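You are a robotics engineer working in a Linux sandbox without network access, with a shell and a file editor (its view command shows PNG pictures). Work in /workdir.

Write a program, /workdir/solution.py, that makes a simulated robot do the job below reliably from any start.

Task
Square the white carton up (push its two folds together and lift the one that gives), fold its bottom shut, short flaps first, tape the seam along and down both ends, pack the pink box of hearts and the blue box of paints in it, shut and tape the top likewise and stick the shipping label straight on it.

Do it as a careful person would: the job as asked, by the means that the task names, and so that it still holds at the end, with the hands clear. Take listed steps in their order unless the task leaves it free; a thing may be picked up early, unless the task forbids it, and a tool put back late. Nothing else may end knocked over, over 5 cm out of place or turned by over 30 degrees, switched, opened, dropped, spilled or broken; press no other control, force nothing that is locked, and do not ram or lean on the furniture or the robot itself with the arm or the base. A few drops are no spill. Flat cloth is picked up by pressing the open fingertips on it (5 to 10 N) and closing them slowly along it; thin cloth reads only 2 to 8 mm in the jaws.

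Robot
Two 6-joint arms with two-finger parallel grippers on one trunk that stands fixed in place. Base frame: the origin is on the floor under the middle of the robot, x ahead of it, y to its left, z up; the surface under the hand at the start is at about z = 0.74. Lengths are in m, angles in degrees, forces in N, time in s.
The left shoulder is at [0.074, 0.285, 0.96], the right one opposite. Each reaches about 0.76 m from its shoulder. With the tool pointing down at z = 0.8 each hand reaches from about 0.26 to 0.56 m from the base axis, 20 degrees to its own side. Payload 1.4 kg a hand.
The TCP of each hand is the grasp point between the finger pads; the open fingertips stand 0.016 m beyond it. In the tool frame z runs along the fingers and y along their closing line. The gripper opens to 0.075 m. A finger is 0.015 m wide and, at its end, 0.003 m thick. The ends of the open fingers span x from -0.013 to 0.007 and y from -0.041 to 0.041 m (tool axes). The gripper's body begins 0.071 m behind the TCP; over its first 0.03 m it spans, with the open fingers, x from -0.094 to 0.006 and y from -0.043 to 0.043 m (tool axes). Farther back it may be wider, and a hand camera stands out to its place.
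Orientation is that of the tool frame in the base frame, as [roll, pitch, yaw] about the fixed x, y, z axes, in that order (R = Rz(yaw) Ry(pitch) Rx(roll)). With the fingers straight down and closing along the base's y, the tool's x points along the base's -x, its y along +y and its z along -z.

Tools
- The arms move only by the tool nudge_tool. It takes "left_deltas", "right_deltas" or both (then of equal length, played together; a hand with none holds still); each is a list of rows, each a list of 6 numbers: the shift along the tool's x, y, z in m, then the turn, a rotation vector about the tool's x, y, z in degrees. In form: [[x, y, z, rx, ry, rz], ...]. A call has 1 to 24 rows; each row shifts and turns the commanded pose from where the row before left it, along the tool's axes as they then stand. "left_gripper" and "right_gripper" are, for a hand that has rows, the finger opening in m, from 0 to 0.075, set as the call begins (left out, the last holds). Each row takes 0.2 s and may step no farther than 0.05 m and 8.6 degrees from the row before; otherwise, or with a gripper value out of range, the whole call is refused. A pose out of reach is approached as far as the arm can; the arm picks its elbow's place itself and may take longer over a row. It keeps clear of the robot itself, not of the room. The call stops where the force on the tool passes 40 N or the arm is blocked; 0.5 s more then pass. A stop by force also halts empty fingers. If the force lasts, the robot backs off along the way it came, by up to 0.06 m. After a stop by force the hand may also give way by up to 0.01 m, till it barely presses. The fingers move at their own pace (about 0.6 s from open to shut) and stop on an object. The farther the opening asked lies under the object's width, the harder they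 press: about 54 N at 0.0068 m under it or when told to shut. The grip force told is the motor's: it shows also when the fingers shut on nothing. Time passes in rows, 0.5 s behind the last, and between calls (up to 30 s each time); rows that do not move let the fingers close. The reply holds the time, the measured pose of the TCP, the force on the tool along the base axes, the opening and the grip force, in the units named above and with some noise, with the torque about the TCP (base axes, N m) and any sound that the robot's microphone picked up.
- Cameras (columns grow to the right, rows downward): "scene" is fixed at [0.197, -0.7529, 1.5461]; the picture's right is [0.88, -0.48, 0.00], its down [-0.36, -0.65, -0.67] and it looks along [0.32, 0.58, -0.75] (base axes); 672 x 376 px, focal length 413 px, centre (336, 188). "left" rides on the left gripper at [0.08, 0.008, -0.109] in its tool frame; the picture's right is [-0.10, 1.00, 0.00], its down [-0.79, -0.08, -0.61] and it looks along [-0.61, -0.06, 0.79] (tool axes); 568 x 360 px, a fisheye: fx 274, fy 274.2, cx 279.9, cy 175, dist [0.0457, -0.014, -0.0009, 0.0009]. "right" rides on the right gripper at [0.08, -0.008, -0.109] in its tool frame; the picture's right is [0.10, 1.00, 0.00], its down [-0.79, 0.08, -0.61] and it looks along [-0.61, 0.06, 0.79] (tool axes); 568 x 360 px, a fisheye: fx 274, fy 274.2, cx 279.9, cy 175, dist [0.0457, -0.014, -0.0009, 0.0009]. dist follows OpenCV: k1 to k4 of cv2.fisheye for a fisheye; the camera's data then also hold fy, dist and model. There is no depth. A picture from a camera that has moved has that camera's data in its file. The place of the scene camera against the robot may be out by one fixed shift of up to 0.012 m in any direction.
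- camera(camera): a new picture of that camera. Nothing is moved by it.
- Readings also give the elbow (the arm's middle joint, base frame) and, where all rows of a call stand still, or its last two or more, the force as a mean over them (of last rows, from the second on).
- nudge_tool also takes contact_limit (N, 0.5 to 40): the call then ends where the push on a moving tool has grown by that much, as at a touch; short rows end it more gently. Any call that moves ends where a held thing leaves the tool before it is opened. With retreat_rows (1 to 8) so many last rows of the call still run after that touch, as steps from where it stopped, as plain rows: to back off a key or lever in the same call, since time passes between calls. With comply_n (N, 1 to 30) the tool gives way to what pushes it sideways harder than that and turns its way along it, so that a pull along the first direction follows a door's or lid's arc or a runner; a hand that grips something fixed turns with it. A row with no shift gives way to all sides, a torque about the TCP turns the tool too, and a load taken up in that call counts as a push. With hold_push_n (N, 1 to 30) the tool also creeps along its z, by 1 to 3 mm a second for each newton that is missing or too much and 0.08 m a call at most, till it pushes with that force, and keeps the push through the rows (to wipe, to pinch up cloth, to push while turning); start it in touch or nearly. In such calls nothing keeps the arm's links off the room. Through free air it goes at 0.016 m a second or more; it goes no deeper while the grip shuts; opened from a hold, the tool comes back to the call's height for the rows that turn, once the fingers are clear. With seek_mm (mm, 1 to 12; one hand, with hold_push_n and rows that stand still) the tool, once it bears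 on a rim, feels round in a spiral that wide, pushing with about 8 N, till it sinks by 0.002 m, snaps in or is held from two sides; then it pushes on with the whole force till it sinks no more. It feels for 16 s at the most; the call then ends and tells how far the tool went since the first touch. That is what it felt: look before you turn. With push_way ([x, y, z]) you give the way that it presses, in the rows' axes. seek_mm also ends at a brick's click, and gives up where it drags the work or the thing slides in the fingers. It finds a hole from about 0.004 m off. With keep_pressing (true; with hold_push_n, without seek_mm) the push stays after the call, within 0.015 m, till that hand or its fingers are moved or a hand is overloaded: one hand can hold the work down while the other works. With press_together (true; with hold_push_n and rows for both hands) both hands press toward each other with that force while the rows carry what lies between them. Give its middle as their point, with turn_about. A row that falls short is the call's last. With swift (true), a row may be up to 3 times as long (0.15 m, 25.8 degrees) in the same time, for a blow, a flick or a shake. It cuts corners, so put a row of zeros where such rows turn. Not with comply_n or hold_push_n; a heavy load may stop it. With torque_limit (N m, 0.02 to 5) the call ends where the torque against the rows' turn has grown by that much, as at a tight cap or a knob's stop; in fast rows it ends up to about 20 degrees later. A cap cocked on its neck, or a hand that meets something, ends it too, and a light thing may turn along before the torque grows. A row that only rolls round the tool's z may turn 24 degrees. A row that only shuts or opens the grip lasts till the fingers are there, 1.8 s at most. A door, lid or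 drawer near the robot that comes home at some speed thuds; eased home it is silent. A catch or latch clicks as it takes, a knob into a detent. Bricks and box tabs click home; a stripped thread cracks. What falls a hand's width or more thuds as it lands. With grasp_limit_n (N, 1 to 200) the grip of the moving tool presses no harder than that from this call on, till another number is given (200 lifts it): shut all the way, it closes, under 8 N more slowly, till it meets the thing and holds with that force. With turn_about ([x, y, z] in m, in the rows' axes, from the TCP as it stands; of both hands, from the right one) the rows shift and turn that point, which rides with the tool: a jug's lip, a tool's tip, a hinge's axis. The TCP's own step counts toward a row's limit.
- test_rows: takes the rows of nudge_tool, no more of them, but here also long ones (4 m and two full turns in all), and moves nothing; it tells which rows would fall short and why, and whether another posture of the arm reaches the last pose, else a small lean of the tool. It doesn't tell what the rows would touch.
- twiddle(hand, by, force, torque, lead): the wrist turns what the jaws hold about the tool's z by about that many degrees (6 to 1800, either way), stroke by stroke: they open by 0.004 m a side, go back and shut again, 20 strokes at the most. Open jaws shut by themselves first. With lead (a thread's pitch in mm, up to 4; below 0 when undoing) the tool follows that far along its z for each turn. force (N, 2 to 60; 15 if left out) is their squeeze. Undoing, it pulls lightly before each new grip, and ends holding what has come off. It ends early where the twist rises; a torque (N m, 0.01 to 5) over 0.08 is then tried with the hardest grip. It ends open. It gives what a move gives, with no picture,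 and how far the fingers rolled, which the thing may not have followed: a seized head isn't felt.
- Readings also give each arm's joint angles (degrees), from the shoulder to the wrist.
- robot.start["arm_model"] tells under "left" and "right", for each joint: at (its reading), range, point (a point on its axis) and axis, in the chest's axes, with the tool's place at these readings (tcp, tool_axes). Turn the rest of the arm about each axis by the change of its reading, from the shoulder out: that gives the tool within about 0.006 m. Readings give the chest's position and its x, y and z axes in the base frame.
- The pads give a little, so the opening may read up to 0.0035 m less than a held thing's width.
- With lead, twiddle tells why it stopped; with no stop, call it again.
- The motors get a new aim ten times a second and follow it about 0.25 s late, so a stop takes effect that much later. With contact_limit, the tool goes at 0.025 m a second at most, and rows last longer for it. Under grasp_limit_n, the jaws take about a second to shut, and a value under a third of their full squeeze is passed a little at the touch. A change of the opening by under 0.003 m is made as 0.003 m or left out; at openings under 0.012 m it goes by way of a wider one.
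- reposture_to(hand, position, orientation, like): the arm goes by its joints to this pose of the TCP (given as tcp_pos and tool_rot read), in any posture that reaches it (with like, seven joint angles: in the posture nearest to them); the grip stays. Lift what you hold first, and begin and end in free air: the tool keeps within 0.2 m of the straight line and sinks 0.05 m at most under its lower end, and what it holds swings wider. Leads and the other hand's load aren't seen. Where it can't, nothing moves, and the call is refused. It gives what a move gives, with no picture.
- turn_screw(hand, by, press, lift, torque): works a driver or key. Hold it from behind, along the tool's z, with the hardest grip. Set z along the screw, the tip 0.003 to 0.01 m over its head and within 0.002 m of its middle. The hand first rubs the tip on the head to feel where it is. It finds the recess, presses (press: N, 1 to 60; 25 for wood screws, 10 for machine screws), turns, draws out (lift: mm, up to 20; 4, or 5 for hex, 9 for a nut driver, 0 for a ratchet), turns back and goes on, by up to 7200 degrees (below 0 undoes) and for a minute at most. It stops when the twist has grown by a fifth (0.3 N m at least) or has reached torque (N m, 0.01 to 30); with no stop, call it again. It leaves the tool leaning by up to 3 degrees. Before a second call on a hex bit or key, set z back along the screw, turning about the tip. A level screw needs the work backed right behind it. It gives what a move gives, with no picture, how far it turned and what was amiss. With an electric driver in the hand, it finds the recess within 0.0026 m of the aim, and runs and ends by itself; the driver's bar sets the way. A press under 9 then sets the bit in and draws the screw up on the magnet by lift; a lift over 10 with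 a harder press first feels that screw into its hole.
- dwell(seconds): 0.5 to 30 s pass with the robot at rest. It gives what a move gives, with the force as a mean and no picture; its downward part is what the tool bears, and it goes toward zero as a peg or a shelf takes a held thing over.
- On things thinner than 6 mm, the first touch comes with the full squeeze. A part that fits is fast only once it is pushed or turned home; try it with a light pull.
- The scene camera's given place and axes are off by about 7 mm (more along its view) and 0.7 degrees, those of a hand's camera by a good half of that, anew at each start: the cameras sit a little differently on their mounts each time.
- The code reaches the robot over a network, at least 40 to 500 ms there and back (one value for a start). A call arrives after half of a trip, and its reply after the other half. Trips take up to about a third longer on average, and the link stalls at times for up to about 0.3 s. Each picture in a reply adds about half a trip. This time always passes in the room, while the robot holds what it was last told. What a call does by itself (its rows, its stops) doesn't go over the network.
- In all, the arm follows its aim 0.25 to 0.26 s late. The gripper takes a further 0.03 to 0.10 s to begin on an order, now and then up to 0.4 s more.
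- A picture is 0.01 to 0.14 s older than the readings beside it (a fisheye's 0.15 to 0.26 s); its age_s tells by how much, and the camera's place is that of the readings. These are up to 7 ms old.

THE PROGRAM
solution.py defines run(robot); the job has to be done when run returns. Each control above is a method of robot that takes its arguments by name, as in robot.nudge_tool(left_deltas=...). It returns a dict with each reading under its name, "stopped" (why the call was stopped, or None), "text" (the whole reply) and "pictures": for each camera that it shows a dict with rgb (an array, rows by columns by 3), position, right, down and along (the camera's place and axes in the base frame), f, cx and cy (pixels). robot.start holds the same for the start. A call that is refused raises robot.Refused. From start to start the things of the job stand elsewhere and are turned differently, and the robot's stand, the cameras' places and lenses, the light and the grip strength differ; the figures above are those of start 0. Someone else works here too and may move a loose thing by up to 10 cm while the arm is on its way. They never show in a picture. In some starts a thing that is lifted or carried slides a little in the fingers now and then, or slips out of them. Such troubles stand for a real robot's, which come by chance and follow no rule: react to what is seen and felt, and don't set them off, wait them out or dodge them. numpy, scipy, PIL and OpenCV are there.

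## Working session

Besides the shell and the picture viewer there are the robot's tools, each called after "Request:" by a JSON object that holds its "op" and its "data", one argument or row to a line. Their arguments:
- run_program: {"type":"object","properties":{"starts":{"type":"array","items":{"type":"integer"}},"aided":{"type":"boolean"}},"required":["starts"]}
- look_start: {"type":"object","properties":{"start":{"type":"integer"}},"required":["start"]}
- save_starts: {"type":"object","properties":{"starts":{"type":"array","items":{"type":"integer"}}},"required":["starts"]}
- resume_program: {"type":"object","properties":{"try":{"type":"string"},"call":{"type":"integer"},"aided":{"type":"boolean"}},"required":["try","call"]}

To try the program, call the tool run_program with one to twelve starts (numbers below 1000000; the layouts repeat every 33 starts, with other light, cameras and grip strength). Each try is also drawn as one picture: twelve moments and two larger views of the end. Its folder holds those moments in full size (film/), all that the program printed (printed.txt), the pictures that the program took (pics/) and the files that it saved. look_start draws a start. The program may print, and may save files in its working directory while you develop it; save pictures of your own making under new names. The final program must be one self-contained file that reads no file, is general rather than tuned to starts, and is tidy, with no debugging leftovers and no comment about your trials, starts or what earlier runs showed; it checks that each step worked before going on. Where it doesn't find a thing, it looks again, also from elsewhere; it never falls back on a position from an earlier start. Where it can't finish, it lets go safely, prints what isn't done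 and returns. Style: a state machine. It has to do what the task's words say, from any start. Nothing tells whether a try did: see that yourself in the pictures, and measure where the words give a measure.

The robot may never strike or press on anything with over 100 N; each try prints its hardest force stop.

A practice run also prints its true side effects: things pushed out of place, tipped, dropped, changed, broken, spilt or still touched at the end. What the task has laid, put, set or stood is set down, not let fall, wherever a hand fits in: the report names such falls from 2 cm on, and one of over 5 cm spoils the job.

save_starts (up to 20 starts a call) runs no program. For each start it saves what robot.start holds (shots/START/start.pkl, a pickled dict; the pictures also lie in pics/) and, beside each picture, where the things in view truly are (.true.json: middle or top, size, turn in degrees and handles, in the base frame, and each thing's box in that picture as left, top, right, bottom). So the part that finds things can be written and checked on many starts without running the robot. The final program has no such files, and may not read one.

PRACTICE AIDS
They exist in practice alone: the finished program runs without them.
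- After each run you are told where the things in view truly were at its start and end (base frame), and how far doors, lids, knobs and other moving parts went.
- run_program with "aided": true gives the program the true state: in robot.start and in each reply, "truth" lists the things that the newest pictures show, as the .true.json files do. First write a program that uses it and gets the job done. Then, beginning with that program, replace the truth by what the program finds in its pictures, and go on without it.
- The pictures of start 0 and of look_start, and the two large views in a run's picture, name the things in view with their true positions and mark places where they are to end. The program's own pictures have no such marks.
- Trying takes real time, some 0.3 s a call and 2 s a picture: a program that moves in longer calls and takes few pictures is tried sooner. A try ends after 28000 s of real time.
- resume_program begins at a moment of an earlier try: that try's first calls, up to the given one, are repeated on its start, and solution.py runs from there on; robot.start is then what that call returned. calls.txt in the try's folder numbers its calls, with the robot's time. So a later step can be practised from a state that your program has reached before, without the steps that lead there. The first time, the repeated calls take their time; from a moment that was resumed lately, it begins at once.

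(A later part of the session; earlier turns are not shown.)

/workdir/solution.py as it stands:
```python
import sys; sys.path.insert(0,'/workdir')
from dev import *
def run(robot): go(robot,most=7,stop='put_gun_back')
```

```bash
cd /workdir && cp prog.py solution.py; for s in 179 188 212 221; do echo == $s; sed -n '/== #.* lay_label/,/== #.* check_label/p' runs/127_start$s/log.txt | grep -v "pic \|fit " | sed 's/ |[-0-9 ]* y[-0-9]* t90//; s/lay_label\///; s/smooth_label\///' | cut -c1-130 | head -22 | tail -16; done; grep -n "def put\|def let_go\|def seize\|def pick\|def put_back" prog.py
```

```text
== 179
#560 1212s lay:2838 l e[0 -1 1] 0d F[0 0 0] R1 g0 W2.3 0 L428 -81 861 y-175 t19 z[0.845, 0.877]
#561 1215s lay:2838 l e[-1 -1 3] 0d F[0 1 0] R2 g0 W2.9 0 L426 -79 852 y-175 t1 z[0.845, 0.86]
#562 1216s lay/dab:2827 r e[-2 -1 1] 0d F[0 0 -1] R4 g36 W2.4 0 L426 -78 852 y-175 t1 z[0.845, 0.86]
#563 1219s lay/dab:2828 r e[-2 -2 2] 1d F[0 0 -7] R12 g36 G45/28/54/40 W3.6 0 L426 -78 852 y-175 t0 z[0.845, 0.86]
#564 1221s lay:2842 r e[-1 0 0] 0d F[0 0 0] R1 g36 W2.8 0 L426 -78 852 y-175 t0 z[0.845, 0.859]
#565 1222s lay/dab:2827 r e[-1 0 1] 0d F[0 0 -1] R4 g36 G30/26/39/35 W2.0 0 L426 -78 852 y-175 t0 z[0.845, 0.859]
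#566 1224s lay/dab:2828 r e[-3 0 2] 1d F[0 0 -8] R11 g36 G25/9/35/19 W3.7 0 L426 -78 852 y-175 t0 z[0.845, 0.859]
#567 1226s lay:2844 l e[-2 0 -1] 1d F[1 0 0] R2 g12 G20/3/15/-1 W2.5 0 L426 -77 849 y-175 t0 z[0.845, 0.854]
#568 1229s lay:2845 l e[-1 2 -9] 2d F[1 -1 1] R2 g12 G36/20/25/8 W2.6 0 L426 -76 846 y-175 t0 z[0.845, 0.847]
#569 1230s lay:2846 l e[1 3 -6] 1d F[1 -2 0] R2 g12 G45/30/34/27 W1.6 0 L426 -76 846 y-175 t0 z[0.845, 0.847]
#570 1232s lay:2847 r e[1 0 -2] 0d F[0 0 0] R1 g36 W1.5 0 L426 -76 846 y-175 t0 z[0.845, 0.847]
#571 1236s lay:2848 l e[0 0 1] 1d F[0 0 0] R3 g12 W2.0 0 L426 -76 846 y-175 t0 z[0.845, 0.847]
== #571 1236s smooth_label
#572 1238s smooth/dab:2827 r e[0 -1 -1] 0d F[0 0 0] R5 g36 W0.8 0 L426 -76 846 y-175 t0 z[0.845, 0.847]
#573 1240s smooth/dab:2828 r e[-2 -2 2] 1d F[0 0 -7] R12 g36 W1.8 0 L426 -76 846 y-175 t0 z[0.845, 0.847]
#574 1242s smooth:2852 r e[0 0 -1] 0d F[0 0 0] R3 g36 W1.3 0 L426 -76 846 y-175 t0 z[0.845, 0.847]
== 188
#672 1348s lay:2838 l e[1 0 0] 0d F[-1 1 0] R2 g0 W2.7 L337 -114 861 y-170 t18 z[0.845, 0.877]
#673 1350s lay:2838 l e[1 -2 17] 2d F[0 -1 -2] R8 g0 W2.8 L337 -112 860 y-170 t17 z[0.845, 0.875]
#674 1352s lay/dab:2827 r e[-1 -2 -1] 1d F[0 0 0] R3 g36 W2.6 L337 -112 860 y-170 t17 z[0.845, 0.875]
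#675 1354s lay/dab:2828 r e[-2 -1 2] 0d F[0 0 -7] R11 g36 G36/24/52/42 W3.6 L337 -112 860 y-170 t22 z[0.845, 0.875]
#676 1356s lay:2842 r e[2 0 -2] 0d F[0 0 2] R2 g36 W2.5 L337 -112 860 y-170 t17 z[0.845, 0.875]
#677 1357s lay/dab:2827 r e[2 2 0] 0d F[0 0 1] R3 g36 G20/17/40/36 W2.1 L338 -112 860 y-170 t17 z[0.845, 0.875]
#678 1360s lay/dab:2828 r e[-1 -3 2] 1d F[0 1 -7] R10 g36 G17/8/36/25 W3.8 L337 -111 860 y-170 t29 z[0.845, 0.875]
#679 1361s lay:2844 l e[1 -4 15] 4d F[-1 1 -4] R9 g11 G10/1/37/24 W2.2 L337 -111 860 y-170 t22 z[0.845, 0.875]
#680 1363s lay:2845 l e[0 -3 1] 1d F[-1 2 -2] R4 g12 G29/19/47/37 W2.6 L337 -109 852 y-170 t9 z[0.845, 0.86]
#681 1365s lay:2846 l e[-3 3 -10] 2d F[0 0 0] R6 g12 W2.4 L337 -108 848 y-170 t7 z[0.845, 0.851]
#682 1367s lay:2847 r e[0 0 -3] 0d F[0 0 3] R3 g36 W1.4 L337 -108 845 y-170 t0 z[0.845, 0.846]
#683 1372s lay:2848 l e[1 2 3] 1d F[0 0 -2] R2 g12 W2.4 L337 -108 845 y-170 t0 z[0.845, 0.846]
== #683 1372s smooth_label
#684 1373s smooth/dab:2827 r e[1 -3 -1] 0d F[0 0 1] R2 g36 W0.6 L337 -108 845 y-170 t0 z[0.845, 0.846]
#685 1376s smooth/dab:2828 r e[-3 -1 3] 0d F[0 0 -7] R10 g36 W1.7 L337 -108 845 y-170 t0 z[0.845, 0.846]
#686 1377s smooth:2852 r e[0 -1 -1] 0d F[0 1 2] R2 g36 W1.2 L337 -108 845 y-170 t0 z[0.845, 0.846]
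== 212
#598 1139s lay:2838 l e[-1 -1 5] 0d F[1 0 0] R1 g0 W2.7 0 L420 -84 863 y-179 t22 z[0.845, 0.881]
#599 1140s lay:2838 l e[-1 -1 5] 0d F[0 0 0] R4 g0 W2.8 0 L420 -82 854 y-178 t2 z[0.845, 0.862]
#600 1142s lay/dab:2827 r e[-2 2 2] 0d F[0 0 -1] R4 g36 W2.3 0 L420 -82 854 y-178 t2 z[0.845, 0.862]
#601 1144s lay/dab:2828 r e[-3 -1 1] 1d F[1 0 -8] R9 g36 G43/30/53/43 W3.1 0 L420 -82 853 y-178 t5 z[0.845, 0.862]
#602 1146s lay:2842 r e[0 1 -1] 0d F[0 0 0] R2 g36 W2.2 0 L420 -82 853 y-179 t5 z[0.845, 0.862]
#603 1147s lay/dab:2827 r e[1 2 -1] 0d F[0 0 0] R3 g36 G26/24/40/38 W1.8 0 L420 -82 853 y-178 t4 z[0.845, 0.862]
#604 1149s lay/dab:2828 r e[-3 -2 2] 1d F[1 0 -8] R11 g36 G21/11/34/23 W3.2 0 L420 -82 853 y-178 t4 z[0.845, 0.862]
#605 1150s lay:2844 l e[0 -1 3] 1d F[1 0 0] R2 g12 G17/4/26/13 W1.7 0 L420 -81 852 y-178 t4 z[0.845, 0.859]
#606 1152s lay:2845 l e[-1 0 0] 1d F[0 1 0] R6 g12 G30/17/37/24 W1.8 0 L420 -80 846 y-178 t4 z[0.845, 0.848]
#607 1154s lay:2846 l e[1 -1 1] 0d F[0 1 0] R6 g12 G36/26/45/32 W1.6 0 L420 -80 846 y-178 t4 z[0.844, 0.848]
#608 1156s lay:2847 r e[-1 -1 -3] 0d F[0 0 1] R2 g36 W1.1 0 L420 -80 845 y-178 t0 z[0.845, 0.846]
#609 1159s lay:2848 l e[-1 1 -1] 0d F[0 0 0] R3 g12 W1.6 0 L420 -80 845 y-178 t0 z[0.845, 0.846]
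== #609 1159s smooth_label
#610 1160s smooth/dab:2827 r e[-1 -2 0] 1d F[1 0 0] R4 g36 W0.6 0 L420 -80 845 y-178 t0 z[0.845, 0.846]
#611 1163s smooth/dab:2828 r e[-2 -2 2] 0d F[1 0 -7] R10 g36 W1.5 0 L420 -80 845 y-178 t0 z[0.845, 0.846]
#612 1164s smooth:2852 r e[1 -1 -1] 0d F[0 0 0] R1 g36 W1.0 0 L420 -80 845 y-178 t0 z[0.845, 0.846]
== 221
#610 1256s lay:2838 l e[-1 0 2] 0d F[1 0 1] R1 g0 W2.6 L331 -117 861 y-170 t18 z[0.845, 0.876]
#611 1258s lay:2838 l e[1 -3 18] 2d F[0 1 -1] R7 g0 W2.7 L332 -116 859 y-169 t16 z[0.845, 0.873]
#612 1259s lay/dab:2827 r e[-1 0 -2] 1d F[0 0 1] R1 g36 G37/35/55/51 W2.5 L332 -116 859 y-169 t16 z[0.845, 0.873]
#613 1262s lay/dab:2828 r e[-1 1 3] 1d F[0 0 -7] R13 g36 G35/25/52/45 W3.5 L332 -116 859 y-169 t23 z[0.845, 0.873]
#614 1263s lay:2842 r e[2 1 1] 0d F[0 0 0] R1 g36 W2.5 L333 -116 859 y-169 t23 z[0.845, 0.873]
#615 1264s lay/dab:2827 r e[3 1 1] 1d F[0 0 0] R3 g36 G20/17/41/38 W1.9 L333 -116 859 y-169 t16 z[0.845, 0.873]
#616 1267s lay/dab:2828 r e[-1 -2 5] 0d F[0 0 -8] R12 g36 G18/4/37/24 W3.7 L333 -116 859 y-169 t26 z[0.845, 0.873]
#617 1268s lay:2844 l e[2 -3 14] 3d F[0 1 -3] R8 g12 G11/-1/32/19 W2.4 L333 -116 858 y-169 t13 z[0.845, 0.872]
#618 1271s lay:2845 l e[2 -4 1] 2d F[0 3 -1] R4 g12 G29/17/44/31 W3.1 L332 -113 850 y-169 t11 z[0.845, 0.856]
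#619 1273s lay:2846 l e[0 1 -7] 1d F[-1 2 1] R5 g12 G49/34/56/42 W2.1 L332 -113 849 y-169 t9 z[0.845, 0.854]
#620 1274s lay:2847 r e[-1 0 1] 0d F[0 0 0] R2 g36 W1.3 L332 -113 845 y-169 t0 z[0.845, 0.845]
#621 1279s lay:2848 l e[-2 -1 -2] 0d F[0 0 0] R2 g12 W2.3 L332 -113 845 y-169 t0 z[0.845, 0.845]
== #621 1279s smooth_label
#622 1281s smooth/dab:2827 r e[1 -1 -1] 0d F[0 0 1] R3 g36 W0.6 L332 -113 845 y-169 t0 z[0.845, 0.845]
#623 1283s smooth/dab:2828 r e[-2 -2 3] 1d F[0 1 -7] R11 g36 W1.7 L332 -113 845 y-169 t0 z[0.845, 0.845]
#624 1285s smooth:2852 r e[-2 -1 2] 1d F[0 0 0] R2 g36 W1.1 L332 -113 845 y-169 t0 z[0.845, 0.845]
1798:    def pick(self, name, planner):
1816:    def seize(self, name, grasp, origin, axes):
1830:    def let_go(self, release, opening):
1837:    def put(self, name, release, spot):
1868:    def put_down(self):
2037:    def put_back(self):
3067:    def put_gun_back(self):
3086:    def let_go(self):
```

```bash
cd /workdir && sed -n 636,664p runs/126_start167/calls.txt | tr '\n' ';'; sed -n 1775,1880p prog.py; sed -n 1985,2050p prog.py; python3 - <<'E'
import cv2,glob,numpy as np
ims=[]
for n in ('686_scene','687_right','689_scene','690_right','697_scene','701_right','702_scene','704_right','708_right'):
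    im=cv2.resize(cv2.imread(f'runs/126_start167/pics/{n}.png'),(560,340));cv2.putText(im,n,(2,14),0,0.5,(0,0,255),2);ims.append(im)
cv2.imwrite('v/a.png',np.vstack([np.hstack(ims[i:i+3]) for i in (0,3,6)]))
E
```

```text
636 1251.2 s nudge_tool;637 1253.4 s nudge_tool;638 1254.9 s nudge_tool;639 1256.3 s nudge_tool;640 1259.2 s nudge_tool;641 1259.3 s camera;642 1259.5 s camera;643 1264.9 s nudge_tool;644 1265.0 s camera;645 1265.2 s camera;646 1270.6 s nudge_tool;647 1270.8 s camera;648 1271.0 s camera;649 1272.7 s nudge_tool;650 1273.9 s nudge_tool;651 1275.6 s nudge_tool;652 1277.0 s nudge_tool;653 1278.7 s nudge_tool;654 1283.5 s nudge_tool;655 1283.7 s camera;656 1288.6 s nudge_tool;657 1288.7 s camera;658 1292.1 s nudge_tool;659 1292.2 s camera;660 1293.4 s camera;661 1293.6 s camera;662 1293.8 s camera;663 1300.5 s nudge_tool;664 1300.6 s camera;GRIPS['gun'] = Grip(0.06, vec(0.022, 0.035), 200, GUN_HEIGHT, Load('gun', 4.5, vec(0.075, 0.02, 0), np.vstack([
    beads((-0.09, 0, 0), (0.03, 0, 0), 0.017, 5), beads((0.15, -0.015, 0), GUN_ROLLER, 0.028, 2),
    [(*GUN_ROLL + 0.03 * heading(angle), 0.03) for angle in range(0, 360, 45)]])))


def raised(aim, distance):
    """The aim moved as nearly upward as it can be without the jaws brushing what lies between them."""
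    return aim.by(distance * unit(Z - aim.R[2, 1] * aim.R[:, 1]))


class Carrier:
    """Picks things up and sets them down with one hand."""

    def __init__(self, scene, hand):
        self.scene, self.rig, self.arm = scene, scene.rig, scene.rig.arms[hand]
        self.homes = {}

    def go(self, way, **options):
        self.rig.move(**{self.arm.name: way}, **options)

    def grasp_cost(self, name, grasp):
        return self.scene.aim_cost(self.arm, [grasp], GRIPS[name].opening, (name, 'sheet', 'table'))

    def pick(self, name, planner):
        """Takes a thing by the grasp that a planner gives first, once it is seen to lie under the hand."""
        def hover():
            plan = planner()
            self.hover(name, plan[0])
            return plan

        plan, place = self.scene.approach(name, hover, 0.008, [self.arm])
        found = self.scene.places[name]
        grasp = plan[0].by((found - place) * LEVEL)
        self.homes.setdefault(name, found)
        self.arm.way_back = name, grasp, found
        self.seize(name, grasp, at_height(found, GRIPS[name].height), turn(Z, place[2]))
        return plan

    def hover(self, name, grasp):
        self.rig.travel(**{self.arm.name: raised(grasp, HOVER)}, jaws={self.arm.name: GRIPS[name].opening})

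    def seize(self, name, grasp, origin, axes):
        """Lifts a thing whose own frame lies at an origin, with these axes."""
        arm, grip = self.arm, GRIPS[name]
        self.go(raised(grasp, 0.025))
        self.go(grasp, times=2)
        self.rig.grip(grip.squeeze, **{arm.name: 0})
        self.scene.forget(name)
        if np.abs(arm.gap - grip.widths).min() > 0.007:
            raise Setback(f'the {name} is not in the jaws')
        origin, axes = (origin - arm.p) @ arm.R, grasp.R.T @ axes
        arm.load = replace(grip.load, centre=origin + axes @ grip.load.centre,
                           spheres=placed(grip.load.spheres, origin, axes))
        self.go(grasp.by(CARRY * Z), free=True)

    def let_go(self, release, opening):
        self.go(release.by(0.012 * Z), times=2)
        self.go(release.by(-0.002 * Z), gain=0)
        self.arm.load = None
        self.go(release, gain=0)
        self.rig.grip(**{self.arm.name: opening})

    def put(self, name, release, spot):
        self.rig.travel(**{self.arm.name: release.by(CARRY * Z)})
        self.let_go(release, GRIPS[name].opening)
        self.go(raised(release, 0.06), free=True)
        self.scene.note(name, spot)
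        if name == 'gun' and self.scene.fallen_gun is not None:
            self.scene.forget(name)
        else:
            self.scene.find(name, [self.arm])

    def rake(self, name, hull, middles):
        """Lays the shut fingers over the far upper edge of a thing that cannot be taken, and draws it nearer.

        The thing is given by points on its hull; the fingers pass over one of the middles.
        """
        arm, plans = self.arm, []
        for middle, swing, tilt, roll in product(middles, (-12, 0, 12), (42, 50, 58, 66), (90, -90)):
            bearing = azimuth(middle - shoulder(arm.side)) + swing
            way, crossed = heading(bearing), hull[np.abs((hull - middle) @ heading(bearing + 90)) < 0.012]
            edge = crossed[np.argmax(crossed @ (cos(tilt) * way + sin(tilt) * Z))]
            aim = Aim(edge, tool(bearing, tilt, roll), TIP - 0.02 * Z)
            cost = self.scene.aim_cost(arm, [aim, aim.by(-RAKED * way)], 0, (name, 'sheet'))
            plans.append((cost + (tilt + abs(swing)) / 20, aim, way))
        aim, way = cheapest(plans, f'the {name} is out of reach')
        self.rig.travel(**{arm.name: aim.by(0.04 * Z)}, jaws={arm.name: 0})
        self.go(aim.by(0.016 * Z), times=2)
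        self.go(aim.pushing(-2.5 * Z), gain=0)
        self.go(aim.by(-RAKED * way).pushing(-(2.5 + GRIPS[name].load.weight / 2) * (Z + way)), gain=0, step=0.01)
        self.go(arm.here().by(0.06 * Z), free=True)
        self.scene.places[name] = self.scene.places[name] - RAKED / 2 * way

    def put_down(self):
        """Sets what the hand holds down where it was taken, or where it can lie better."""
        if self.arm.load and self.arm.load.name in GRIPS:
            self.put(*self.arm.way_back)


def box_grasp(name, place, flip, tilt, offset, lean=0, skew=0, base=TABLE):
    """The jaws across a box, tilted along it and leant across it, off its middle toward the hand's camera.

    Jaws that come askew turn the box as they shut.
    """
    top = at_height(place, base + BOXES[name][0][2] - 0.004) - offset * heading(place[2] + flip)
    return Aim(top, turn(Z, place[2] + flip + skew) @ turn(X, lean) @ tool(0, tilt), ZERO)

    def plan_move(self, spots, spot_costs):
        place, plans = self.scene.places['gun'], []
        for tilt, backward in GUN_GRASPS:
            grasp = gun_grasp(place, tilt, backward)
            cost = self.grasp_cost('gun', grasp) + abs(tilt - 8) / 40
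            for spot, spot_cost in zip(spots, spot_costs) if np.isfinite(cost) else ():
                release = gun_grasp(spot, tilt, backward)
                plans.append((cost + self.grasp_cost('gun', release) + spot_cost, grasp, release, spot))
        return cheapest(plans, 'the gun is out of reach')

    def move_to(self, spots, spot_cost):
        self.put('gun', *self.pick('gun', partial(self.plan_move, spots, list(map(spot_cost, spots))))[1:])

    def parking_cost(self, spot):
        roll, nose = posed(np.array([GUN_ROLL, GUN_ROLLER]), spot)
        astray = max(self.scene.front + 0.07 - roll[0], -0.52 - roll[1], roll[1] + 0.43, nose[1] + 0.35,
                     0.05 - self.scene.room(at_height(nose, TABLE), ['gun']), 0)
        margin = self.arm.margin(*(gun_grasp(spot, slant, True).by(up * Z) for slant in (-10, 14) for up in (0, 0.06)))
        return 100 * astray + max(16 - margin, 0) / 4 + abs(spot[2] - PARKING[2]) / 100

    def parking_spots(self):
        spots = product(np.arange(0.28, 0.46, 0.02), np.arange(-0.6, -0.47, 0.02), range(40, 90, 6))
        return sorted(vec(*spots), key=self.parking_cost)[:24]

    def turn_round(self):
        self.rig.travel(left=aside('left'))
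        self.move_to(self.parking_spots(), self.parking_cost)

    def lies_flat(self):
        return self.scene.fallen_gun is None

    def lies_handy(self):
        return self.parking_cost(self.scene.places['gun']) < 3

    def plan_taking(self, slant):
        grasp = gun_grasp(self.scene.places['gun'], slant, True)
        return cheapest([(self.grasp_cost('gun', grasp), grasp)], 'the gun does not lie handy')

    def take(self, slant):
        self.pick('gun', partial(self.plan_taking, slant))
        if abs(self.arm.gap - GRIPS['gun'].widths[0]) > 0.005:
            raise Setback('the gun sits askew in the jaws')

    def is_home(self):
        off = self.scene.places['gun'] - self.homes.get('gun', self.scene.places['gun'])
        return norm(off[:2]) < 0.02 and abs(wrap(off[2])) < 10

    def homing_cost(self, spot):
        return min(sum(self.grasp_cost('gun', gun_grasp(place, *how)) for place in (spot, self.homes['gun']))
                   for how in GUN_GRASPS)

    def put_back(self):
        """Where no one grasp suits both the gun's place and its home, takes it to a spot between."""
        try:
            self.move_to([self.homes['gun']], lambda spot: 0)
        except OutOfReach:
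            self.move_to(self.parking_spots(), self.homing_cost)


class Retrieval:
    """Brings a gun that has fallen a step nearer to lying flat at its parking place, with the hand that can."""

    def __init__(self, scene):
        self.scene, self.rig = scene, scene.rig
        self.guns = {name: Gun(scene, name) for name in SIDES}
```

View /workdir/v/a.png

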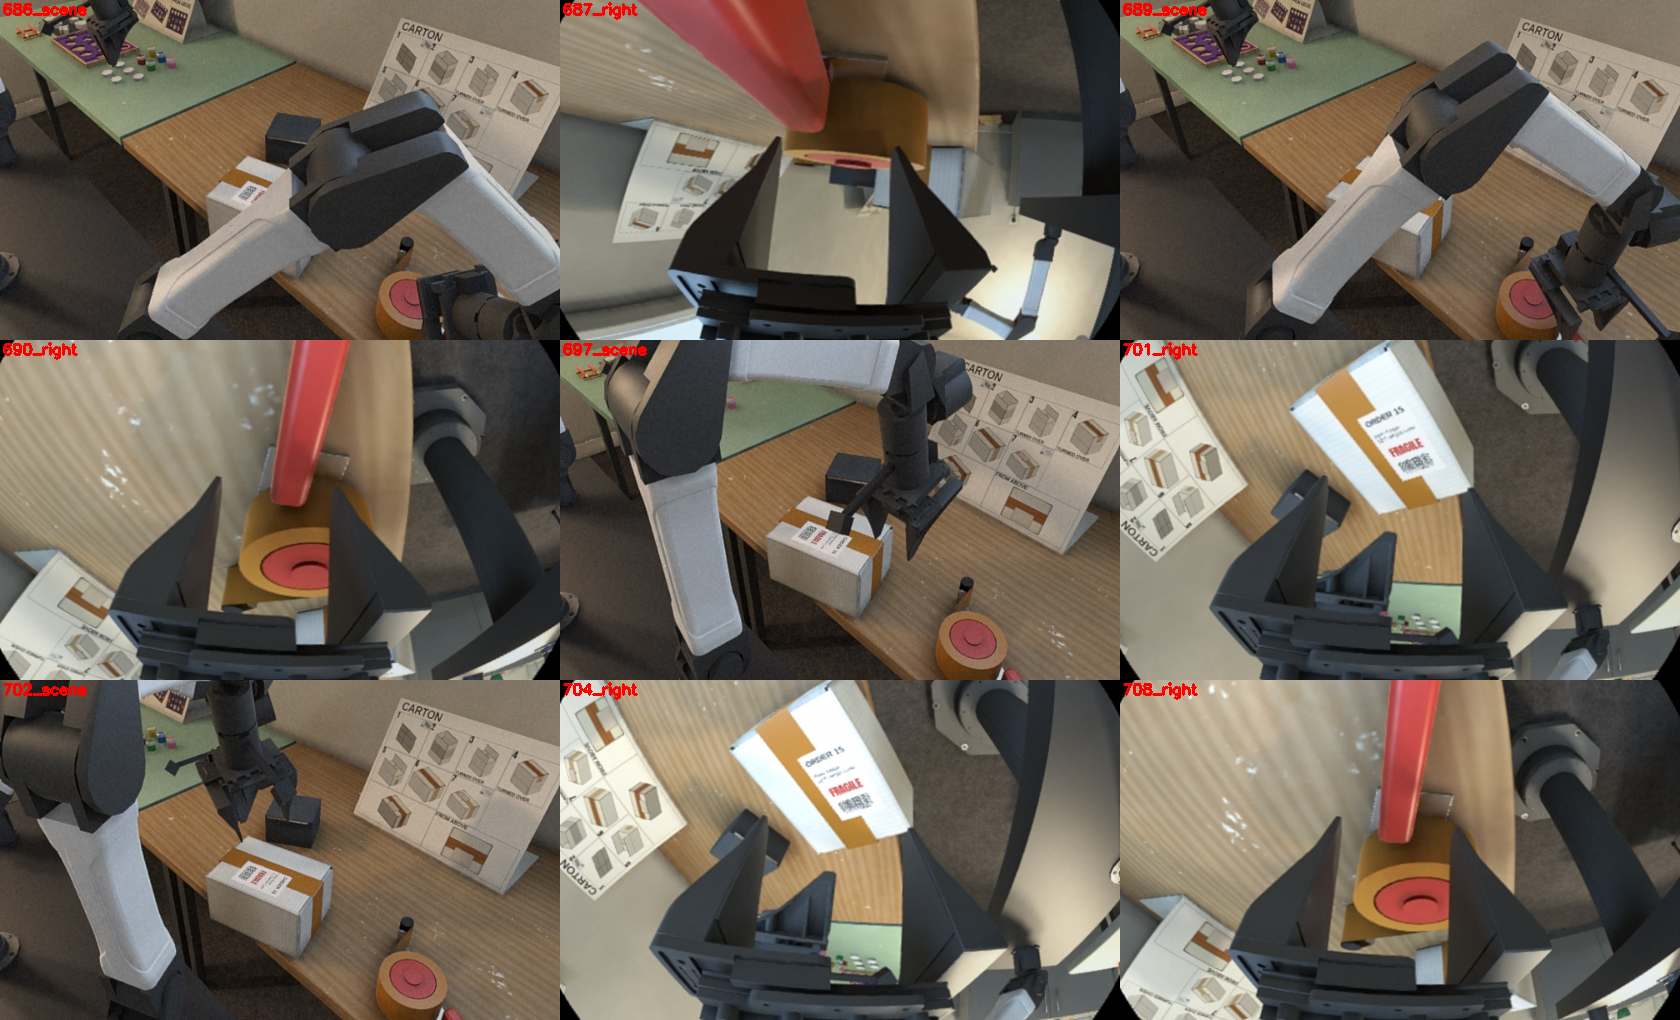

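```bash
cd /workdir && cmp solution.py keep/v126.py && cmp solution.py runs/126_start167/solution.py && echo same
```

```text
same
```

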